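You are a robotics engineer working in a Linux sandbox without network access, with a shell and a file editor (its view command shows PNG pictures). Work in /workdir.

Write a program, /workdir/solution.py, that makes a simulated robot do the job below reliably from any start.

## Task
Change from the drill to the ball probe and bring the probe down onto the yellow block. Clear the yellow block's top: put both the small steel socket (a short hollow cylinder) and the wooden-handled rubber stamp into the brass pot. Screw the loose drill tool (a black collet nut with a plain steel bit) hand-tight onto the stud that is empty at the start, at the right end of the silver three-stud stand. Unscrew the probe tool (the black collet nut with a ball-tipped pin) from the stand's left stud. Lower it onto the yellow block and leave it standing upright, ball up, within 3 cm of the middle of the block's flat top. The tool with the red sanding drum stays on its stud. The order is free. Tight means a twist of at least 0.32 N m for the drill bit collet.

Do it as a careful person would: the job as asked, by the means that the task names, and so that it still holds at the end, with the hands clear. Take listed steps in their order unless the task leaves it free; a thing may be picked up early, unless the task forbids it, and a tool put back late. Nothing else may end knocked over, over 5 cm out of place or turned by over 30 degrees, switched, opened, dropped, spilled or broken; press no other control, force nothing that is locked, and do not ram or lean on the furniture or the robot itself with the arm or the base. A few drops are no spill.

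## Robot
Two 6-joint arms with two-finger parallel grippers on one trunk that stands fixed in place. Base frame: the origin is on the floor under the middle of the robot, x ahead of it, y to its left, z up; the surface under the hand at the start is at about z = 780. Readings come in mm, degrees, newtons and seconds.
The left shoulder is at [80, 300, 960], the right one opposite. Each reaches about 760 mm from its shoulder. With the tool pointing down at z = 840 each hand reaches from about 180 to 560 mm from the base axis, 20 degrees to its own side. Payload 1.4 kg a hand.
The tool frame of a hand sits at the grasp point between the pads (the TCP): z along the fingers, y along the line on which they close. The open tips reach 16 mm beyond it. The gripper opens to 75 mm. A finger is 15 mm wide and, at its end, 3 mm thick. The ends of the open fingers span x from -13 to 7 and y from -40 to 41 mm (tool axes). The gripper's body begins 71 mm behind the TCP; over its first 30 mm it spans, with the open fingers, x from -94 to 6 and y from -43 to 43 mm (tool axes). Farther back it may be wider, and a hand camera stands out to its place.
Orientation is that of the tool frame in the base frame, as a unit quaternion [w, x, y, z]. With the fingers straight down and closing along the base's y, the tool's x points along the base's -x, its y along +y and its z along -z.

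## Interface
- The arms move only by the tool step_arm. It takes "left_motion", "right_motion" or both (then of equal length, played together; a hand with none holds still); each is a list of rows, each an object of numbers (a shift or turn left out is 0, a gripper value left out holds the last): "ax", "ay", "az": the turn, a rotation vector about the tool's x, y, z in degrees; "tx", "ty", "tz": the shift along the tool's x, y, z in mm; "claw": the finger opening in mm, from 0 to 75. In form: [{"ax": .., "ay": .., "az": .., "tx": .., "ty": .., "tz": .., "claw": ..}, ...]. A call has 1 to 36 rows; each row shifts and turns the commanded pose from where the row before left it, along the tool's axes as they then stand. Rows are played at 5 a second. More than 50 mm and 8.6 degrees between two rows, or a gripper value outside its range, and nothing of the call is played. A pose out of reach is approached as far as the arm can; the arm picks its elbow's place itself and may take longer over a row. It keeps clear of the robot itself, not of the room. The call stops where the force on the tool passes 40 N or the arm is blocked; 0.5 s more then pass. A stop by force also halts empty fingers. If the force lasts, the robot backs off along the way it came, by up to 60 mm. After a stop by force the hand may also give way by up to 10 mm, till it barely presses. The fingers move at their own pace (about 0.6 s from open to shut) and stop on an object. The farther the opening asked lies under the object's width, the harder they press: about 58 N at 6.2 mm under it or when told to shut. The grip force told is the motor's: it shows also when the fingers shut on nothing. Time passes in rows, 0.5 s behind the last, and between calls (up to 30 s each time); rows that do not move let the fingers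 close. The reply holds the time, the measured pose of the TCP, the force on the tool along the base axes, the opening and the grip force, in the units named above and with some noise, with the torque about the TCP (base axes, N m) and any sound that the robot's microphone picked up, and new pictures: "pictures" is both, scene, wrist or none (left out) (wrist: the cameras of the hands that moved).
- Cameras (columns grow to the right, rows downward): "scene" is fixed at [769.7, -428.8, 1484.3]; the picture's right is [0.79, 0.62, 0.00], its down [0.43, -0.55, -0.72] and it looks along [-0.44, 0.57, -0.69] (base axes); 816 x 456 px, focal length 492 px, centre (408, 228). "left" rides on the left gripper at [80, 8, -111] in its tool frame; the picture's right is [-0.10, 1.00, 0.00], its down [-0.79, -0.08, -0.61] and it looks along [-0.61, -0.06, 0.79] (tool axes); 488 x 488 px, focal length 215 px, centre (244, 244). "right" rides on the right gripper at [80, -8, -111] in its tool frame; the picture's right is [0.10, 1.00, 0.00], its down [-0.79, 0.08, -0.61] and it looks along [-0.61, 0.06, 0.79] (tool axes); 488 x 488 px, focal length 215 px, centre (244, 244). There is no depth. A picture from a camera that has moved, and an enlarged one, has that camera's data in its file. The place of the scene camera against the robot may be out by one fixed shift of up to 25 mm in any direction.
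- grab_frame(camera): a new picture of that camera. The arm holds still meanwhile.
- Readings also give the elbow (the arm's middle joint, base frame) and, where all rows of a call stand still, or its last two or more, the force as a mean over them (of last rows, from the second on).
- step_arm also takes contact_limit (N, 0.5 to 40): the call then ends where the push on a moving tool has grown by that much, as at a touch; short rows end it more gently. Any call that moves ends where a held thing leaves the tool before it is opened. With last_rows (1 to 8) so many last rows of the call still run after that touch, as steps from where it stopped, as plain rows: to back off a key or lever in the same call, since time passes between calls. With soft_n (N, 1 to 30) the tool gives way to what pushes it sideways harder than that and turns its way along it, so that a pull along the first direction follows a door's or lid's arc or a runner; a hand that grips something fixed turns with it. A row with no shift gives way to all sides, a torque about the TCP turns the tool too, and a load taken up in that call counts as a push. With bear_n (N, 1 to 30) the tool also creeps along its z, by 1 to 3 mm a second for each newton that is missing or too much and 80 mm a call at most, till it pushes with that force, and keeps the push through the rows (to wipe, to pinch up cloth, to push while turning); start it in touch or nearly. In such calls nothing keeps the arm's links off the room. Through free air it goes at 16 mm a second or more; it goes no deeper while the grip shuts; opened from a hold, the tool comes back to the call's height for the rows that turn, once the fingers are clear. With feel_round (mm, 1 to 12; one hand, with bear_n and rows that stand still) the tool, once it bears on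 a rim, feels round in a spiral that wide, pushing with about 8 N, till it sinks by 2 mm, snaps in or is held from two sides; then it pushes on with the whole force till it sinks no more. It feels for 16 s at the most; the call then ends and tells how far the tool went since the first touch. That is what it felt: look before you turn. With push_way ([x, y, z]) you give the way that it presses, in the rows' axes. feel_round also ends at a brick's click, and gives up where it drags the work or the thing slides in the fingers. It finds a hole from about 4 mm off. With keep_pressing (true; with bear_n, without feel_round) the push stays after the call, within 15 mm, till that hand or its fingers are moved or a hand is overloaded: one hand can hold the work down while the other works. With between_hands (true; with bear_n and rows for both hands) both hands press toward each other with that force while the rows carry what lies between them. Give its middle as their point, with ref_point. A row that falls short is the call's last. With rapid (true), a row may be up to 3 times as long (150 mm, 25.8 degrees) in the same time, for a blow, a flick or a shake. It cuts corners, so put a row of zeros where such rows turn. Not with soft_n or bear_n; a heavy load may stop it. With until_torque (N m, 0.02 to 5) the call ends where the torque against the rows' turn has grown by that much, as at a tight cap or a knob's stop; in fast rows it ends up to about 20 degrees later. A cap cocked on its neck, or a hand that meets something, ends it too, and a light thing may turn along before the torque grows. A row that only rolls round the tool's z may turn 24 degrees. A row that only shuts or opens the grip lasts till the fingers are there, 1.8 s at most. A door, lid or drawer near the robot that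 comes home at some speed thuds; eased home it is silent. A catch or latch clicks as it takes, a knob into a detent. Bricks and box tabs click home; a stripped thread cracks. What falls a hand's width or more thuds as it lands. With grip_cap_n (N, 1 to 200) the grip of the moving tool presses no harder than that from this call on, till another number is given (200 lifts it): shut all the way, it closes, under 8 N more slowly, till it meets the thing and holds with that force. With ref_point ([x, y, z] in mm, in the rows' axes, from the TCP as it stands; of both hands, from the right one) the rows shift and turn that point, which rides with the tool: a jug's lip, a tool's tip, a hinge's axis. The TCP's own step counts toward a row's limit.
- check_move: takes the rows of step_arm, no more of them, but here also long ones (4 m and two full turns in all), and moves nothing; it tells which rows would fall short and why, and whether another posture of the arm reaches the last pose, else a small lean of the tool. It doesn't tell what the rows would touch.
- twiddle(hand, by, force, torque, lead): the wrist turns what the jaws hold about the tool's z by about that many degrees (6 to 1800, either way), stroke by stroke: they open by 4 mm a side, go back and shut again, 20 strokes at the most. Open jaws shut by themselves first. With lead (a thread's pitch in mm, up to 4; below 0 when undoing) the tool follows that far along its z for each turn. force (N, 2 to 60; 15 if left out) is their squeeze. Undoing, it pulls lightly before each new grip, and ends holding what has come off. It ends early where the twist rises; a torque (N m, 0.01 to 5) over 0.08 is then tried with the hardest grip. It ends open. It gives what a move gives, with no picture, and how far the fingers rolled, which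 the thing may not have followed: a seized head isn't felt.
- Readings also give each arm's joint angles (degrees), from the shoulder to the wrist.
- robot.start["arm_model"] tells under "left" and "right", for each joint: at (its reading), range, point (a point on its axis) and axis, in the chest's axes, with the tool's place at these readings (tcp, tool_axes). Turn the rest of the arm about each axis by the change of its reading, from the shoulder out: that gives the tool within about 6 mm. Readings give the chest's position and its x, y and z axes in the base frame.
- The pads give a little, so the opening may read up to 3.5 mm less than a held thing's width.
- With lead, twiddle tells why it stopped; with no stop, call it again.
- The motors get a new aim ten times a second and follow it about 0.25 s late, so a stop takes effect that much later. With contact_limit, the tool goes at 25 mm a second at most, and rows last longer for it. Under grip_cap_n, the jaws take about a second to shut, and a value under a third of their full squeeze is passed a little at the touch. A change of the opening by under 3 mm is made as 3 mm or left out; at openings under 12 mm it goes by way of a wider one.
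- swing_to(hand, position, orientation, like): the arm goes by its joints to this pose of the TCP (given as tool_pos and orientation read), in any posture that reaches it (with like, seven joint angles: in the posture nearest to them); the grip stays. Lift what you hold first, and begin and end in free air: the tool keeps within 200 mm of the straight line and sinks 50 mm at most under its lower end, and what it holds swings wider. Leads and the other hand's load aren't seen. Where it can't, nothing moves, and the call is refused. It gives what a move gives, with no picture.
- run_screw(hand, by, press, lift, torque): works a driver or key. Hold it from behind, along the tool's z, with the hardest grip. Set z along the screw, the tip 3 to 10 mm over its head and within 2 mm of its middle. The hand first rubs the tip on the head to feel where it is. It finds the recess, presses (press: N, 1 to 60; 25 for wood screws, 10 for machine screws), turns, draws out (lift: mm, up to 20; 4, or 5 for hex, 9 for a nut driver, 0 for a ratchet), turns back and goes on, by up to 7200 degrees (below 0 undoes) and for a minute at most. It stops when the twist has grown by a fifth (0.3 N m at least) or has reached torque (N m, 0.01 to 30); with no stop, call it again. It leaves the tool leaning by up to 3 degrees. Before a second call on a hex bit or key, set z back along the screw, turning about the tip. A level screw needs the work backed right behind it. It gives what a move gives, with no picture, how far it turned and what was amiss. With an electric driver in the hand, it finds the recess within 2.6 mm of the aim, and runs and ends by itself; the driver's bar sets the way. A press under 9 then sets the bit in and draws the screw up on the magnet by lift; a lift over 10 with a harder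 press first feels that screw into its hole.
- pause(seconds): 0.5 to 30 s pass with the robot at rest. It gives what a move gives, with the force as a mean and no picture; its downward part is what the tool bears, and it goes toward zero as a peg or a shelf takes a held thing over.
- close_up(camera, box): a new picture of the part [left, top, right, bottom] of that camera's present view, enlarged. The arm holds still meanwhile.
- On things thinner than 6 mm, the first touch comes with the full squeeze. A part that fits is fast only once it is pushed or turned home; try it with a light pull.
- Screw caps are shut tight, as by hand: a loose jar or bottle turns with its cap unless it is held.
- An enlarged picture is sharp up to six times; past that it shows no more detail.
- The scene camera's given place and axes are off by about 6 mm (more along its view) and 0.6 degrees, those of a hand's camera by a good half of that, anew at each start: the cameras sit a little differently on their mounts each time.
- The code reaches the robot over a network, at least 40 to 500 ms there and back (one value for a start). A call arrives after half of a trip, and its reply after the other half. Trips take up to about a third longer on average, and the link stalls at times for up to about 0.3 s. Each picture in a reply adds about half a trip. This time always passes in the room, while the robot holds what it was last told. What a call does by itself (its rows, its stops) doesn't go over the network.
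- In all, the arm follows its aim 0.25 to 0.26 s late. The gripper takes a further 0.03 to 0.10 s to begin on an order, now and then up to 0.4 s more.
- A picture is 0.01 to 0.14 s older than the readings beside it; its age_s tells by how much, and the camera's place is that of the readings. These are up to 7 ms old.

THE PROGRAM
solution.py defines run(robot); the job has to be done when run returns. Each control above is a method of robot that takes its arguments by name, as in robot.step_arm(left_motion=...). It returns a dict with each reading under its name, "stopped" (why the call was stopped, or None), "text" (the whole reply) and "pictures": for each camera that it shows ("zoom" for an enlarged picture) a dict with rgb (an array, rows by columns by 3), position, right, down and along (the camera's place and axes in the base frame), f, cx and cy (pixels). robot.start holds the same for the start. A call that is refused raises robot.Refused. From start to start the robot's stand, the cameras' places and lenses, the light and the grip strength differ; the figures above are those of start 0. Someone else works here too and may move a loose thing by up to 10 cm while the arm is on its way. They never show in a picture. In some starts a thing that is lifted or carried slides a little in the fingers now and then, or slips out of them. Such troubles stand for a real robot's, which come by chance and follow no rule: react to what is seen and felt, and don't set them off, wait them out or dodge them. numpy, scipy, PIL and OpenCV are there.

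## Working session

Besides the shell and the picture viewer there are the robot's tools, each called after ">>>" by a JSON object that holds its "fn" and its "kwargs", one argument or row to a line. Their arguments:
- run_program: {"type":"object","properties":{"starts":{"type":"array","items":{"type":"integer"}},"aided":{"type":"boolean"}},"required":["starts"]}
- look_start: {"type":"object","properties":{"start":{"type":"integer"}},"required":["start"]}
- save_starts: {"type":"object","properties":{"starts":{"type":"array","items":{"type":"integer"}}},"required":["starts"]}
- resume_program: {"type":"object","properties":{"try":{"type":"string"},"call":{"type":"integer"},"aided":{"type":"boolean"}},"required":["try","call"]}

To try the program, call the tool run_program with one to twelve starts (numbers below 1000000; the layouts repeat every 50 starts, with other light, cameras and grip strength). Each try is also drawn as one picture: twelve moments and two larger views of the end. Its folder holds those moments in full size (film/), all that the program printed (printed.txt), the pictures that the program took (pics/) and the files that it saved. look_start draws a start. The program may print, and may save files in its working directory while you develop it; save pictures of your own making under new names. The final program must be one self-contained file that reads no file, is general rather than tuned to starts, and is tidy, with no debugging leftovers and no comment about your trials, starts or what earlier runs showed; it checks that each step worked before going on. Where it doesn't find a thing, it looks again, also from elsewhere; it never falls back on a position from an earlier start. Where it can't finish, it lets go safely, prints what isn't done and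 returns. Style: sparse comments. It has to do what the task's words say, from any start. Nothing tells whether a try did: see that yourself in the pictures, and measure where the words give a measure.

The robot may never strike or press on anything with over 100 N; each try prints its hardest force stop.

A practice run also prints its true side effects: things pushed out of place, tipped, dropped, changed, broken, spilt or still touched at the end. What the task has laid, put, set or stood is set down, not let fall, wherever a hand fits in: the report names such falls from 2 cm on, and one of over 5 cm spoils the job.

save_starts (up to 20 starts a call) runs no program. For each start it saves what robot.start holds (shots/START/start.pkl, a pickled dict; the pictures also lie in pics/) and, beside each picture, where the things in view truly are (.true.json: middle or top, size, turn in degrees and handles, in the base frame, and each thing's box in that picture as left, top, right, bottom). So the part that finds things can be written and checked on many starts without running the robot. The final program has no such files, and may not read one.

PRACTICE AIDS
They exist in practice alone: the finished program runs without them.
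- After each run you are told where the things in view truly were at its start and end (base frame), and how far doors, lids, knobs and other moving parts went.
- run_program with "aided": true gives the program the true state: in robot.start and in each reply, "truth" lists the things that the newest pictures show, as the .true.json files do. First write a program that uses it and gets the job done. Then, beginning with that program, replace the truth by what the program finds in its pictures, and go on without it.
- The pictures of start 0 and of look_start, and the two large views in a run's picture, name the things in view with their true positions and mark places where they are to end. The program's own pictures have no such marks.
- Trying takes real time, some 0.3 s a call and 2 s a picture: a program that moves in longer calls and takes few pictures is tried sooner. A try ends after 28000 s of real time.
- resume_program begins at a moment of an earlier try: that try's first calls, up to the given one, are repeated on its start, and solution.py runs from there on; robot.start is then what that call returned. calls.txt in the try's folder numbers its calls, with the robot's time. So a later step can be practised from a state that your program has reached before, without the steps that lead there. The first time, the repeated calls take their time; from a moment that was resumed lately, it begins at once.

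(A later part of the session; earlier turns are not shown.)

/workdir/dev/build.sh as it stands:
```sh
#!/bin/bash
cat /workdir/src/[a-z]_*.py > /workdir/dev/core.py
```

```bash
cd /workdir; sed -n 1,300p src/e_job.py
```

```text
# ---------------------------------------------------------------- the job

ASIDES, AROUND, SLANTS = range(-48, 49, 12), range(-120, 121, 12), range(20, 66, 5)
TIGHT = 0.62


class Grasp(NamedTuple):
    cost: float
    pose: Pose
    heading: float
    tilt: float
    hold: Hold


def holding(place, hold, heading, tilt):
    """Hand pose with the pads on a thing that rests at a place."""
    R = swing(Z, place.axis) @ aimed(heading, tilt)
    return Pose(place @ (hold.height * Z) - R @ hold.pad, R)


class Job(Cell):
    def take_stock(self):
        views = self.survey()
        if not self.find_block(views):
            raise Trouble("the yellow block was not found")
        for thing, near, reach in ((self.stamp, self.top.p, 140), (self.socket, self.top.p, 140),
                                   (self.pot, self.stand.pose.p, 400), (self.drill, self.stand.pose.p, 350)):
            matches = [match for view in views for match in self.spot(thing, view, near, reach, thing.stances[:1])]
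            thing.pose = best_first([(SEEN, None), *matches])[0][1]

    def sight(self, arm, thing, reach):
        """Looks at a thing from where the hand is and updates its pose."""
        share, pose = self.refind(thing, arm.look(thing.pose @ thing.centre, thing.size + reach), thing.pose, reach)
        thing.lost = share <= SEEN
        thing.pose = thing.pose if thing.lost else pose
        return not thing.lost

    def confirm(self, arm, thing, reach):
        before = thing.pose.p
        if not self.sight(arm, thing, reach) or norm(thing.pose.p - before) > 20:
            raise Moved(f"the {thing.name} was not where it had been")

    def sight_on_stand(self, arm, thing, place):
        """Corrects the stand's place by a close look at a stud or at the tool on it."""
        share, pose = self.refind(thing, arm.look(place @ thing.centre, thing.size + 18), place, 14, 2)
        if share <= SEEN:
            raise Trouble(f"the {thing.name} does not show on the stand")
        self.stand.pose = self.stand.pose + (pose.p - place.p)

    def offset_on_stud(self, arm):
        """How far the held nut, resting on the right stud, is off its middle; both are measured in one picture."""
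        view = arm.look(self.seat(-1).p, 32)
        view.blockers.remove(self.drill)
        self.drill.pose = fit(self.drill, self.drill.pose, view, [3, 3, 0.3, 1, 1, 0.01])[0]
        arm.grip = arm.pose.inv @ self.drill.pose
        guess = Pose((*self.seat(-1).p[:2], self.drill.pose.p[2] - THREAD), self.stand.pose.R)
        seat = fit(self.stud, guess, view, [3, 3, 0.1] + [0.01] * 3, [self.drill])[0]
        self.stand.pose = self.stand.pose + (seat.p - self.seat(-1).p)
        return (self.drill.pose.p - seat.p) * (1, 1, 0)

    def check_grip(self, arm):
        """Measures how the held thing sits in the fingers."""
        thing = arm.held
        view = arm.look_in_hand(arm.grip @ thing.centre, thing.size + 14)
        loose = 6 if thing is self.stamp else 1.5
        sd = [4, 1, 4, loose, 6, loose]
        pose, share, _ = fit(thing, arm.grip, view, sd, reaches=(5, 4, 3, 2, 1.2, 0.8))
        if share < SEEN + 0.2:
            places = np.array([(x, 0, z) for x, z in grid((0, 4), 18, 2)])
            attitudes = [arm.grip.turned_about(thing.hold.pad, lean * Y) for lean in range(-32, 33, 8)]
            share, pose, _ = detect(thing, view, places, attitudes, 2, sd, guesses=[pose])[0]
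        if share > SEEN:
            arm.grip = pose

    def cameras(self, arm, point, distance, zenith):
        """Ways to take a picture of a place, each from somewhere else."""
        yield from [eye.look for eye in self.arms if norm(eye.pose.p - point) < 200]
        self.park()
        yield self.look
        for eye, aside in (arm, 0), (arm, 30), (self.other(arm), 0):
            with suppress(Trouble):
                eye.travel(eye.viewpoint(point, distance, zenith, aside * arm.sign))
                yield eye.look

    def examine(self, thing, look, guess):
        """Tests a match on an enlarged picture and refines it along the surface."""
        thing.rest(guess.stance)
        view = look(guess.pose @ thing.centre, thing.size + 15)
        share, pose = self.refind(thing, view, guess.pose, 12, 4)
        return Match(share, Pose(view.cast(view.project(pose.p), guess.pose), pose.R), guess.stance)

    def find(self, thing, look, near, reach):
        """Searches a picture for the thing; gives the matches that hold when enlarged."""
        guesses = []
        for match in self.spot(thing, look(near, reach + thing.size), near, reach, thing.stances):
            if not any(norm(match.pose.p - guess.pose.p) < 10 and match.stance is guess.stance for guess in guesses):
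                guesses.append(match)
        return [match for guess in guesses[:5] if (match := self.examine(thing, look, guess)).share > SEEN + 0.1]

    def locate(self, arm, thing, near):
        """A match on which two cameras agree, since from one side a standing thing may pass for a lying one; or None."""
        clues = []
        for k, look in enumerate(self.cameras(arm, near, 300, 30)):
            pairs = [(min(clue.share, match.share), match) for clue in clues for match in [self.examine(thing, look, clue)]]
            if match := best_first([(SEEN + 0.1, None), *pairs])[0][1]:
                return match
            clues = best_first(clues + self.find(thing, look, near, 130 + 40 * k))[:4]
            if clues and self.in_pot(clues[0].pose):
                return clues[0]
        return clues[0] if clues and clues[0].share > SEEN + 0.2 else None

    def steel_in_pot(self, look):
        """Whether a picture shows sharp edges inside the pot, whose bare brass has none but around its floor."""
        view = look(self.pot.pose @ self.pot.centre, self.pot.size + 20)
        share, pot = self.refind(self.pot, view, self.pot.pose, 20)
        mouth = pot @ np.insert(grid((0, 0), POT.radius - 7, 1), 2, POT.top, axis=1)
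        floor = pot.inv @ view.cast(view.project(mouth), pot + POT_FLOOR * Z)
        unhidden = np.all([view.shows(mouth + 4 * way) for way in (X, -X, Y, -Y)], axis=0)
        sides = [view.sample(view.project(mouth[None] + way / 2))[0] for way in (X, -X, Y, -Y)]
        sharp = np.hypot(norm(sides[0] - sides[1]), norm(sides[2] - sides[3])) > 0.3
        return share > SEEN and (sharp & unhidden & (abs(norm(floor[:, :2]) - POT.profile[0, 0]) > 6)).sum() > 12

    def search(self, arm, thing):
        """Looks for a thing whose place is not known, with every camera if need be."""
        if self.holder(thing) or thing in self.things():
            return
        near = thing.pose.p if thing.pose else self.top.p if thing in (self.socket, self.stamp) else self.seat(-2).p
        near = np.r_[near[:2], TABLE + 30]
        sunk = thing is self.socket and self.in_pot(Pose(near))
        seen = sunk and any(map(self.steel_in_pot, self.cameras(arm, near, 230, 4)))
        if not seen and (match := self.locate(arm, thing, near)):
            thing.pose = match.pose
            thing.rest(match.stance)
        elif sunk:
            # No camera sees all of the pot's floor: a socket that left the fingers over the mouth and lies nowhere around is in.
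            thing.pose = self.pot.pose + POT_FLOOR * Z
        else:
            raise Trouble(f"the {thing.name} was not found")
        thing.lost = False

    # ------------------------------------------------------------ picking and placing

    def grasp_for(self, arm, thing, place, tilts, holds=()):
        """The steepest free grasp with one of the tilts and the first of the holds that has one; or None."""
        natural = arm.heading_to(place.p)
        for hold in holds or thing.stance.holds:
            asides = [wrap(bearing(place.R[:, 0]) + way - natural) for way in hold.ways] or ASIDES
            candidates = [(abs(tilt) + 0.15 * abs(aside), holding(place, hold, natural + aside, tilt), natural + aside, tilt)
                          for tilt, aside in itertools.product(tilts, asides)]
            if best := arm.choose(candidates, hold.width + 18, [thing], margin=hold.margin):
                return Grasp(*best, hold)
        return None

    def stand_for(self, arm, thing, grip, place, asides=AROUND):
        """The free hand pose that puts a thing held with that grip on a place with the least lean, or None."""
        natural, candidates = arm.heading_to(place.p), []
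        for aside, lean in itertools.product(asides, range(-thing.lean, thing.lean + 1, 5)):
            pose = upright(grip, place, natural + aside)
            candidates.append((0.15 * abs(aside) + 8 * abs(lean), pose.turned_about(place.p, -lean * pose.R @ Y) + abs(lean) / 4 * Z))
        best = arm.choose(candidates, thing.width + 14, [thing], margin=thing.hold.margin)

    def close_on(self, arm, thing):
        arm.claw(0)
        if abs(arm.opening - thing.width) > 4:
            arm.claw(thing.width + 18)
            raise Trouble(f"the fingers missed the {thing.name}")

    def pick(self, arm, thing, plan):
        first, thing.hold = thing.pose, plan.hold

        def grasp():
            return holding(thing.pose, plan.hold, plan.heading + first.twist_to(thing.pose)[5] * (not thing.standing), plan.tilt)

        arm.travel(arm.above(grasp(), thing.headroom), thing.width + 22)
        self.confirm(arm, thing, 30)
        arm.line(grasp() + 18 * Z, 10)
        arm.settle(grasp() + 15 * Z, 2, 3)
        self.confirm(arm, thing, 10)
        arm.sink(grasp())
        thing.lost = True
        self.close_on(arm, thing)
        arm.held, arm.grip, arm.source, thing.lost = thing, arm.pose.inv @ thing.pose, thing.pose, False
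        arm.line(arm.pose + 22 * Z, 6)
        self.check_grip(arm)

    def release(self, arm, wider, rise):
        thing, arm.held = arm.held, None
        thing.pose = arm.pose @ arm.grip
        arm.claw(arm.opening + wider)
        for _ in range(4):
            if arm.reads("grasp_force") > 10:
                arm.claw(arm.opening + 6)
        arm.through([arm.pose + 8 * Z, *(arm.above(arm.pose, up) for up in np.arange(16, rise, 12))])

    def touch_down(self, arm, way):
        made, lag = arm.feel(-way, 10)
        if made >= way:
            raise Trouble(f"the {arm.held.name} met no surface")
        arm.ease(min(lag, 12))

    def set_down(self, arm, place, asides=AROUND):
        """Puts the held thing on a place and sees that it rests there."""
        thing = arm.held

        def plan():
            if not self.is_free(thing, place) or not (pose := self.stand_for(arm, thing, arm.grip, place, asides)):
                raise Trouble(f"the {thing.name} cannot be set down at {place.p.round()}")
            return pose

        arm.travel(arm.above(plan(), 32))
        self.check_grip(arm)
        goal = plan()
        arm.line(goal + 21 * Z, 6)
        arm.settle(goal + 19 * Z, 3, 3)
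        self.touch_down(arm, 38)
        self.release(arm, 16, thing.headroom)
        thing.pose = Pose(thing.pose.p, swing(thing.pose.axis, place.axis) @ thing.pose.R)
        self.confirm(arm, thing, 15)

    def grasp_for_both(self, arm, thing, places, holds):
        """A grasp of the thing and the first of the places at which that grasp serves too; or None."""
        for hold in holds:
            tilts = np.arange(45, 66, 2.5) if hold is FINGERTIPS else SLANTS
            starts = [start for tilt in tilts if (start := self.grasp_for(arm, thing, thing.pose, [tilt], [hold]))]
            for place in places:
                ends = [self.grasp_for(arm, thing, place, [start.tilt], [hold]) for start in starts]
                if pairs := [(-max(start.cost, end.cost), start) for start, end in zip(starts, ends) if end]:
                    return best_first(pairs)[0][1], place
        return None

    def carry(self, arm, thing, places, holds=()):
        """Moves a thing to the first of the places that the arm can take it to; tells whether there was one."""
        if not self.holder(thing) and (found := self.grasp_for_both(arm, thing, places, holds or thing.stance.holds)):
            self.pick(arm, thing, found[0])
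            places = [found[1]]
        if possible := arm.held is thing and bool(places):
            self.set_down(arm, places[0])
        return possible

    def righting_grasp(self, arm, thing, pose, places):
        """A grasp of a lying thing from the side of its tip, and a place where the hand can then stand it; or None."""
        lying, hold = thing.stance, thing.stance.holds[0]
        for (way, tilt), place in itertools.product(((0, -45), (180, 45), (0, -35), (180, 55), (0, -55), (180, 35)), places):
            if plan := self.grasp_for(arm, thing, pose, [tilt], [hold._replace(ways=[way])]):
                if self.stand_for(arm, thing, plan.pose.inv @ pose @ lying.body, place):
                    return plan, place
        return None

    def stand_up(self, thing):
        """Stands a toppled thing on the bench beside the stand; if it lies the wrong way, it is first laid there crosswise."""
        self.let_go()
        for arm in sorted(self.arms, key=lambda arm: norm(thing.pose.p - arm.points[0])):
            places = [self.stand.pose @ Pose((15, arm.sign * y, 0)) for y in (215, 255, 185)]
            places = [Pose((*place.p[:2], TABLE)) for place in places if self.is_free(thing, place)]
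            if not self.righting_grasp(arm, thing, thing.pose, places):
                plan = self.grasp_for(arm, thing, thing.pose, range(-45, 66, 10))
                for place, aside in itertools.product(places * bool(plan), sorted(AROUND, key=abs)):
                    grip = plan.pose.inv @ thing.pose
                    if (pose := self.stand_for(arm, thing, grip, place, [aside])) and self.righting_grasp(arm, thing, pose @ grip, places):
                        self.pick(arm, thing, plan)
                        self.set_down(arm, place, [aside])
                        break
            if found := self.righting_grasp(arm, thing, thing.pose, places):
                self.pick(arm, thing, found[0])
                arm.grip, arm.source = arm.grip @ thing.stance.body, found[1]
                thing.rest(thing.stances[0])
                return self.set_down(arm, found[1])
        raise Trouble(f"the {thing.name} lies where it cannot be stood up")

    def places_on_block(self, thing):
        foot = thing.skin[thing.skin[:, 2] < 5][:, :2].max()
        places = [self.top @ Pose((*xy, 0)) for xy in grid((0, 0), 140, 12)]
        return [place for place in places if self.inside_ring(place.p) > max(foot - 8, 14)
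                and self.left.gap(place.p + np.outer((10, 30), Z), [thing, self.block]) > min(foot + 10, 35)]

    def pass_over(self, thing, tilts):
        """The left hand moves a thing to a place on the block where the right hand gets at it, if it can."""
        places = sorted(self.places_on_block(thing), key=lambda place: norm(place.p - self.right.points[0]))[:30]
        places = (place for place in places if self.grasp_for(self.right, thing, place, tilts))
        return self.carry(self.left, thing, list(itertools.islice(places, 8)))

    def make_way(self, thing):
        """The left hand moves the stamp off to its side of the block if it stands close to the thing."""
        if thing is self.stamp or self.stamp not in self.others(thing) or norm(self.stamp.pose.p - thing.pose.p) > 90:
            return False
        places = [place for place in self.places_on_block(self.stamp) if norm(place.p - thing.pose.p) > 100]
        return self.carry(self.left, self.stamp, sorted(places, key=lambda place: -place.p[1])[:20])

    def draw_in(self, thing):
        """Takes a socket that stands at the limit of reach by the fingertips and sets it nearer."""
        if thing is not self.socket or not thing.standing:
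            return False
        places = [place for place in self.places_on_block(thing) if place.p[0] < thing.pose.p[0] - 40]
        places.sort(key=lambda place: norm(place.p - thing.pose.p))
        return any(self.carry(arm, thing, places[::3], [FINGERTIPS]) for arm in self.arms)

    def fetch(self, thing, tilts):
```

```bash
cd /workdir; sed -n 300,600p src/e_job.py
```

```text
    def fetch(self, thing, tilts):
        """Gets a thing into the right hand at one of the tilts."""
        if not thing.standing and thing is not self.socket:
            self.stand_up(thing)
        if self.right.held is thing:
            return
        for _ in range(5):
            if self.left.held is not thing and (plan := self.grasp_for(self.right, thing, thing.pose, tilts)):
                return self.pick(self.right, thing, plan)
            if not (self.pass_over(thing, tilts) or self.make_way(thing) or self.draw_in(thing)):
                break
        raise Trouble(f"the {thing.name} is out of reach")

    # ------------------------------------------------------------ threads

    def sweep(self, arm, thing, seat):
        """The rising headings of the longest free stroke around a seat."""
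        natural = arm.heading_to(seat.p)
        runs = [[]]
        for heading in natural + np.arange(-104, 105, 8):
            if arm.choose([(0, arm.upright(seat, heading))], thing.width + 14, [thing], 32):
                runs[-1].append(heading)
            else:
                runs.append([])
        run = max(runs, key=len)
        if len(run) < 6:
            raise Trouble(f"there is no room to turn the {thing.name}")
        return sorted(sorted(run, key=lambda heading: abs(heading - natural))[:16])

    def stroke(self, arm, seat, headings, **options):
        """Turns the hand around a seat from where it is to the last heading."""
        sense = np.sign(headings[-1] - headings[0])
        ahead = [heading for heading in headings if sense * (heading - arm.heading) > 3]
        return arm.through([arm.upright(seat, heading) for heading in ahead or headings[-1:]], **options)

    def grip_on_stud(self, arm, thing, k, heading):
        def over(height):
            return arm.upright(self.seat(k) + height * Z, heading)

        thing.pose = self.seat(k)
        arm.travel(arm.above(over(0), 90), thing.width + 22)
        self.sight_on_stand(arm, thing, self.seat(k))
        arm.line(over(14), 10)
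        self.sight_on_stand(arm, thing, self.seat(k))
        arm.line(over(0), 5)
        arm.settle(over(0), 1.5)
        thing.pose = self.seat(k)
        self.close_on(arm, thing)

    def regrip(self, arm, thing, seat, headings):
        arm.claw(thing.width + 16)
        slid = (arm.grip.inv @ thing.hold.pad)[2] - thing.hold.height
        arm.grip = arm.grip @ Pose(max(0, slid - 3) * Z)
        self.stroke(arm, seat, headings[::-1])
        arm.settle(arm.upright(seat, headings[0]), 1.5, 3)
        self.close_on(arm, thing)

    def comes_off(self, arm, pressed=0.0):
        """Pulls lightly at the gripped nut and tells whether it comes along."""
        risen, lag = arm.feel(9, 16 + pressed, 11 + pressed)
        if risen < 9:
            arm.line(arm.pose + (pressed - lag - risen) * Z)
        return risen >= 9

    def unscrew(self, arm, thing, k, headings):
        height = 0.0
        for _ in range(36):
            self.stroke(arm, self.seat(k) + height * Z, headings)
            height = min(THREAD, height + PITCH * (headings[-1] - headings[0]) / 360)
            if self.comes_off(arm):
                arm.held = thing
                return
            self.regrip(arm, thing, self.seat(k) + height * Z, headings)
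        raise Trouble(f"the {thing.name} did not come off")

    def start_thread(self, arm, headings):
        """Sets the nut on the right stud and turns it till it holds against a pull."""
        def over(height):
            return arm.upright(self.seat(-1) + height * Z, headings[0])

        arm.travel(over(32))
        self.check_grip(arm)
        arm.settle(over(24), 2.5, 3)
        self.sight_on_stand(arm, self.stud, self.seat(-1))
        for _ in range(8):
            arm.line(over(THREAD + 6), 5)
            arm.settle(over(THREAD + 4), 1.2, 4)
            lag = arm.feel(-16, 7)[1]
            for _ in range(3):
                offset = self.offset_on_stud(arm)
                if norm(offset) < 1.2 or norm(offset) > 5:
                    break
                arm.line(arm.pose + -offset)
            if norm(offset) < 2:
                self.stroke(arm, self.seat(-1) + THREAD * Z, headings[:11])
                if not self.comes_off(arm, lag):
                    return arm.ease(lag)
            else:
                arm.line(arm.pose + (lag + 6) * Z)
            self.check_grip(arm)
        raise Trouble("the nut did not catch the thread")

    def tighten(self, arm):
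        """Turns on in small steps till the twist, the joints' friction included, is well over what is asked."""
        twists = [0.0]
        while len(twists) < 16 and min(twists[-2:]) < TIGHT:
            arm.through([arm.pose.turned_about(arm.pose @ arm.grip.p, -2.5 * Z)])
            twists.append(arm.reads("moment")[2])
        return min(twists[-2:]) >= TIGHT

    def mount_drill(self):
        arm, drill = self.right, self.drill
        if self.mounted:
            return
        if not self.threaded:
            self.search(arm, drill)
            self.fetch(drill, SLANTS)
        headings, height = self.sweep(arm, drill, self.seat(-1))[::-1], 0.0
        if self.threaded:
            self.threaded, drill.lost = False, True
            self.grip_on_stud(arm, drill, -1, headings[0])
        else:
            self.start_thread(arm, headings)
            height = THREAD
        self.threaded, arm.held, drill.pose, drill.lost = True, None, self.seat(-1), False
        for _ in range(36):
            stopped = self.stroke(arm, self.seat(-1) + height * Z, headings, until_torque=0.25)
            height = max(0, height - PITCH * (headings[0] - arm.heading) / 360)
            self.regrip(arm, drill, self.seat(-1) + height * Z, headings)
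            if stopped and self.tighten(arm):
                break
        else:
            raise Trouble("the drill tool did not come tight")
        if height > THREAD / 2:
            self.unscrew(arm, drill, -1, headings[::-1])
            self.threaded = False
            raise Trouble("the nut jammed on the thread")
        arm.claw(drill.width + 18)
        arm.line(arm.above(arm.pose, 85))
        self.sight_on_stand(arm, drill, self.seat(-1))
        self.mounted = True

    def move_probe(self):
        arm, probe = self.left, self.probe
        if not self.unscrewed:
            if not (plan := self.grasp_for(arm, probe, self.top, SLANTS, [NUT_HOLD])):
                raise Trouble("there is no room for the probe tool on the block")
            arm.grip = holding(Pose(), NUT_HOLD, 0, plan.tilt).inv
            headings = self.sweep(arm, probe, self.seat(1))
            self.grip_on_stud(arm, probe, 1, headings[0])
            self.unscrew(arm, probe, 1, headings)
            self.unscrewed = True
            self.check_grip(arm)
        self.search(arm, probe)
        if not probe.standing:
            self.stand_up(probe)
        if self.holder(probe) or norm(probe.pose.p - self.top.p) > 20:
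            if not any(self.carry(arm, probe, [self.top]) for arm in self.arms):
                raise Trouble("the probe tool is out of reach")
        if norm(probe.pose.p - self.top.p) > 20:
            raise Trouble("the probe tool stands off the block's middle")

    # ------------------------------------------------------------ the pot

    def tilts_for_pot(self, thing):
        """The tilts of a grasp with which the right hand then reaches into the pot."""
        arm, over = self.right, self.pot.pose + 100 * Z
        least = next((tilt for tilt in SLANTS
                      if arm.solve(holding(over, thing.hold, arm.heading_to(over.p), tilt), 19) is not None), 55)
        return range(least, 61, 5) if thing is self.stamp else range((least - 10) * thing.standing, 56, 5)

    def socket_release(self, arm):
        """The hand pose that has the socket lowest in the pot and near its far wall."""
        load, natural = arm.grip @ self.socket.skin, arm.heading_to(self.pot.pose.p)
        body = np.vstack([load, arm.body(arm.opening + 6)])
        for drop in range(0, 70, 3):
            candidates = []
            for tilt, aside, out in itertools.product(range(20, 66, 3), (-12, 0, 12), range(8, 25, 4)):
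                R = aimed(natural + aside, tilt)
                spot = self.pot.pose.p + turn(Z * (natural + aside)) @ (out * X)
                pose = Pose(spot - (load @ R.T).mean(0) * (1, 1, 0) + (POT_FLOOR + drop - (load @ R.T)[:, 2].min()) * Z, R)
                gap = min(thing.distance(pose @ body) - 6 * (thing is self.stamp) for thing in (self.pot, self.stamp) if thing.pose)
                if gap > 3.5:
                    candidates.append((-4 * gap - 0.8 * out, pose))
            if best := arm.choose(candidates, arm.opening + 6, [self.pot], 60):
                return best[1]
        raise Trouble("the pot is out of reach")

    def stamp_release(self, arm):
        """The hand pose that stands the stamp in the pot's taper."""
        natural, candidates = arm.heading_to(self.pot.pose.p), []
        place = self.pot.pose + STAMP_SEAT * Z
        for aside, lean in itertools.product(range(-36, 37, 6), (0, 4, 8)):
            pose = arm.upright(place, natural + aside)
            candidates.append((0.1 * abs(aside) + 4 * lean, pose.turned_about(place.p, -lean * pose.R @ Y)))
        if not (best := arm.choose(candidates, self.stamp.width + 10, rise=75)):
            raise Trouble("the pot is out of reach")
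        return best[1]

    def put_in_pot(self, thing):
        arm, pot = self.right, self.pot
        self.search(arm, pot)
        self.search(arm, thing)
        if not self.holder(thing) and self.in_pot(thing.pose):
            return
        self.fetch(thing, self.tilts_for_pot(thing))
        release = self.stamp_release if thing is self.stamp else self.socket_release

        def over_rim(pose, gap):
            return arm.above(pose, pot.pose.p[2] + POT.top + gap - (pose @ arm.grip @ thing.skin)[:, 2].min())

        arm.travel(over_rim(release(arm), 30))
        self.check_grip(arm)
        self.confirm(arm, pot, 25)
        goal = release(arm)
        arm.line(over_rim(goal, 12), 8)
        arm.settle(over_rim(goal, 8), 2, 3)
        self.confirm(arm, pot, 8)
        goal = release(arm)
        arm.settle(over_rim(goal, 4), 1.5)
        if thing is self.stamp:
            arm.line(goal + 22 * Z, 6)
            self.touch_down(arm, 52)
        else:
            arm.line(goal + 6 * Z, 6)
            arm.settle(goal, 2, 3)
        self.release(arm, 10 if thing is self.stamp else 5, 110)
        thing.lost = True
        self.sight(arm, pot, 15)
        self.search(arm, pot)
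        self.search(arm, thing)
        if not self.in_pot(thing.pose):
            raise Trouble(f"the {thing.name} is not in the pot")

    # ------------------------------------------------------------ attempts

    def back_off(self):
        for arm in self.arms:
            if arm.away:
                if not arm.held and arm.reads("grasp_force") > 10:
                    arm.claw(arm.opening + 16)
                arm.line(arm.above(arm.pose, min(60, TABLE + 160 - arm.pose.p[2])), 10)

    def let_go(self):
        """Sets down what a hand still holds: where it came from, else on the block."""
        for arm in filter(lambda arm: arm.held, self.arms):
            for place in [arm.source] * bool(arm.source) + [self.top @ Pose((*xy, 0)) for xy in grid((0, 0), 50, 25)]:
                with suppress(Trouble):
                    if arm.held:
                        self.set_down(arm, place)

    def review(self):
        """With the hands clear, sees whether the stamp and the probe tool still are where they were left."""
        self.park()
        for thing in self.stamp, self.probe:
            if thing in self.things():
                thing.lost = self.examine(thing, self.look, Match(0, thing.pose, thing.stance)).share <= SEEN

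    def attempt(self, step, *arguments):
        """Runs a step till it works; gives the last trouble if it never does."""
        patience, reason = 10, None
        while patience > 0:
            try:
                step(*arguments)
                return None
            except Exception as trouble:
                patience, reason = patience - (1 if isinstance(trouble, Moved) else 2), trouble
            with suppress(Trouble, self.robot.Refused):
                self.back_off()
                if patience < 7 and step != self.let_go:
                    self.let_go()
        return reason


def run(robot):
    job = Job(robot)
    steps = {"screw the drill tool onto the right stud": [job.mount_drill],
             "put the socket into the pot": [job.put_in_pot, job.socket],
             "put the stamp into the pot": [job.put_in_pot, job.stamp],
             "stand the probe tool on the block": [job.move_probe]}
    unready, troubles = job.attempt(job.take_stock), {}
    # The second round takes up only what is left undone.
    for close in job.review, job.park:
        for name, step in steps.items():
            troubles[name] = unready or job.attempt(*step)
            job.attempt(job.let_go)
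        job.attempt(close)
    for name, trouble in troubles.items():
        if trouble:
            print(f"Not done: {name} ({trouble}).")
```

```bash
cd /workdir; cat dev/dbg.py; cat dev/sol_dev.py; cat dev/cover4.py; cat dev/t1.py; bash dev/build.sh; ls runs | tail -5; df -h /workdir | tail -1; du -sh runs
```

```text
"Development wrapper: logs calls, keeps pictures and fits."
import sys, pickle, time, traceback, numpy as np, cv2
import core
from core import *
np.set_printoptions(precision=1,suppress=True,linewidth=220)
LOG=open('log.txt','w',buffering=1)
def log(*a): print(*a,file=LOG)
class Spy:
    def __init__(s,robot):
        s.r=robot; s.start=robot.start; s.Refused=robot.Refused; s.n=0; s.truth={t['name']:t for t in robot.start.get('truth',[])}; s.calls=[]
    def __getattr__(s,name):
        def f(**k):
            r=getattr(s.r,name)(**k); s.n+=1
            for t in r.get('truth',[]): s.truth[t['name']]=t
            h='left' if 'left_motion' in k or k.get('hand')=='left' or k.get('camera')=='left' else 'right'
            rows=k.get(h+'_motion',[]); o={a:b for a,b in k.items() if not a.endswith('motion')}
            ex=[l for l in r['text'].split('\n') if not l.startswith(('left_','right_','time_s','chest','left joints','right joints','(truth','truth'))]
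            if name in('close_up','grab_frame'): log(f'#{s.n} {name} {o}')
            else: log(f"#{s.n} t={r.get('time_s')} {name} {h[0]} n={len(rows)} {[round(x['claw'],1) for x in rows if 'claw' in x] or ''} {o or ''} p={r.get(h+'_tool_pos')} F={r.get(h+'_contact_force')} M={r.get(h+'_moment')} w={r.get(h+'_grip_width')} g={r.get(h+'_grasp_force')}",*([f"STOP {r['stopped']}"] if r['stopped'] else []),*[e[:400] for e in ex])
            s.calls.append((name,k,r))
            return r
        return f
N=[0]
def overlay(view,P,tag):
    im=np.clip(np.exp(view.log)-20,0,255); im=(255*(im/255)**.75).astype(np.uint8)
    for u,v in view.project(P).round().astype(int):
        if 0<=v<im.shape[0] and 0<=u<im.shape[1]: im[v,u]=(0,255,0)
    N[0]+=1; cv2.imwrite(f'fit{N[0]:03d}_{tag}.jpg',im[...,::-1],[1,93])
def show(thing,pose,view,tag=''):
    overlay(view,thing.outline(pose,view.pose.p,.8)[0] if pose else np.zeros((0,3)),thing.name.split()[0]+tag)
_detect=core.detect
def detect(thing,view,*a,**k):
    t=time.process_time(); R=_detect(thing,view,*a,**k); r=R[0]; show(thing,r[1],view)
    log(f'   detect[{N[0]}] {thing.name}{"" if thing.standing else " lying"}',*( [r[1].p,turn_of(r[1].R)] if r[1] else []),'share %.2f'%r[0],'%.1fs'%(time.process_time()-t)); return R
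core.detect=detect
_ff=core.find_fingers
def find_fingers(view,w):
    r=_ff(view,w); log('   fingers',r[0],'%.2f'%r[1]); return r
core.find_fingers=find_fingers
def wrap_run(body):
    def run(robot):
        s=Spy(robot)
        try: body(s)
        except BaseException: log(traceback.format_exc()); print(traceback.format_exc()[-400:])
        finally:
            for n,k,r in s.calls: r.pop('text',None)
            pickle.dump((dict(robot.start),s.calls),open('calls.pkl','wb'))
    return run
_fit=core.fit
def fit(thing,pose,views,*a,**k):
    r=_fit(thing,pose,views,*a,**k)
    if sys._getframe(1).f_code.co_name not in ('detect',):
        show(thing,r[0],views,'fit'); log(f'   fit[{N[0]}] {thing.name}',r[0].p,turn_of(r[0].R),'moved',pose.twist_to(r[0]),'share %.2f'%r[1])
    return r
core.fit=fit
def tr(robot,name):
    t=robot.truth[name]; return {k:t[k] for k in t if k in('centre','yaw','tilt','foot_top_z')}
def save(c,name):
    r,c.robot=c.robot,None; rd=c.reading; c.reading={k:v for k,v in rd.items() if k!='pictures'}
    pickle.dump(c,open(f'{name}.pkl','wb')); c.robot,c.reading=r,rd; log('SAVED',name,'after call',getattr(r,'n',None))
def load(path,robot):
    c=pickle.load(open(path,'rb')); c.robot=robot; c.reading.update(robot.start); return c
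TH='stand probe drill pot socket stamp'.split()
def dump(c,path):
    pk=lambda p: p and (p.p,p.R)
    idx=lambda t: [s is t.stance for s in t.stances].index(True) if hasattr(t,'stances') else 0
    pickle.dump(dict(things={k:(pk(t.pose),t.lost,idx(t),getattr(t,'width',0)) for k in TH for t in [getattr(c,k)]},top=pk(c.top),rim=c.rim,block=c.block.parts[0][0].corners,flags=(c.threaded,c.unscrewed),shift=getattr(c,'scene_shift',np.zeros(3)),
      arms=[(a.error,a.lead,pk(a.mount),a.away,next((k for k in TH if getattr(c,k) is a.held),None),pk(a.grip)) for a in c.arms]),open(path,'wb'))
def restore(run,name,robot):
    class R: pass
    r=R(); r.start=pickle.load(open(f'/workdir/runs/{run}/calls.pkl','rb'))[0]; c=core.Job(r); c.robot=robot; c.reading.update(robot.start)
    d=pickle.load(open(name if '/' in name else f'/workdir/runs/{run}/{name}.pkl','rb')); P=lambda p:p and Pose(*p)
    for k,(p,lost,i,w) in d['things'].items(): t=getattr(c,k); t.pose,t.lost=P(p),lost; t.rest(t.stances[i]); t.hold=min(t.stance.holds,key=lambda h:abs(h.width-w))
    c.top,c.rim,(c.threaded,c.unscrewed),c.scene_shift=P(d['top']),d['rim'],d['flags'],d['shift']; c.block=Thing('yellow block',[Hull(d['block'])],pose=Pose())
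    for a,(e,l,m,aw,h,g) in zip(c.arms,d['arms']): a.error,a.lead,a.mount,a.away,a.held,a.grip=e,l,P(m),aw,h and getattr(c,h),P(g)
    return c
def trace(cls,name):
    f=getattr(cls,name)
    def g(self,*a,**k):
        if name!='feel': log(f'X> {name}',*[x.name for x in a if isinstance(x,Thing)],*[x for x in a if isinstance(x,(int,float))])
        if name in('put_in_pot','move_probe','mount_drill','pick','set_down','release','search','stand_up'): dump(self,f'state_{getattr(self.robot,"n",0):03d}.pkl')
        t=time.process_time()
        try: r=f(self,*a,**k)
        except Trouble as e: log(f'X! {name}: {e}'); raise
        except Exception: log('X! BUG',traceback.format_exc()); raise
        if name=='feel' and a[0]>0: return r
        if name in ('comes_off','tighten','offset_on_stud','check_grip','feel'): log('X<',name,np.array(r,float) if r is not None else None)
        if name.endswith('_release'):
            arm=a[0]; log('X<',name,r.p-self.pot.pose.p,'tilt %.0f'%angle(r.axis,-Z),'low %.0f'%((r@arm.grip@arm.held.skin)[:,2].min()-784),'%.1fs'%(time.process_time()-t))
        return r
    setattr(cls,name,g)
for n in 'take_stock mount_drill put_in_pot move_probe pick set_down search pass_over start_thread unscrew grip_on_stud back_off tighten offset_on_stud socket_release stamp_release release let_go stand_up carry'.split():
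    if hasattr(core.Job,n): trace(core.Job,n)
trace(core.Arm,'feel')
import sys; sys.path.insert(0,'/workdir/dev')
from dbg import *
import core
run=wrap_run(core.run)
from plan import *
off=OFFS[int(sys.argv[1])]; print(off)
for x in range(64,-65,-16):
    row=''
    for y in range(112,-81,-16):
        c=fake(off,Job); virtual(c,False); c.drill.pose=c.seat(-1); s=c.socket; s.pose=c.top@Pose((x,y,0))
        if c.inside_ring(s.pose.p)<5 or norm(np.array([x,y-34]))>105 or not c.is_free(s,s.pose,8): row+='     '; continue
        try: c.fetch(s,c.tilts_for_pot(s)); row+='%5s'%c.trace
        except Trouble: row+='%5s'%(c.trace+'X')
    print('%4d'%x,row,flush=True)
from plan import *
for x,y in (48,48),(48,32),(48,0),(58,28),(64,48):
    c=fake(OFFS[1],Job); virtual(c); c.drill.pose=c.seat(-1); s=c.socket; s.pose=c.top@Pose((x,y,0)); print(x,y); t=time.time()
    try: c.fetch(s,c.tilts_for_pot(s))
    except Trouble as e: print('  ',e)
    print('  %.0fs'%(time.time()-t))
026_start34
026_start35
026_start36
026_start37
026_start38
/dev/vda        252G  6.6G   75G   9% /
4.7G	runs
```

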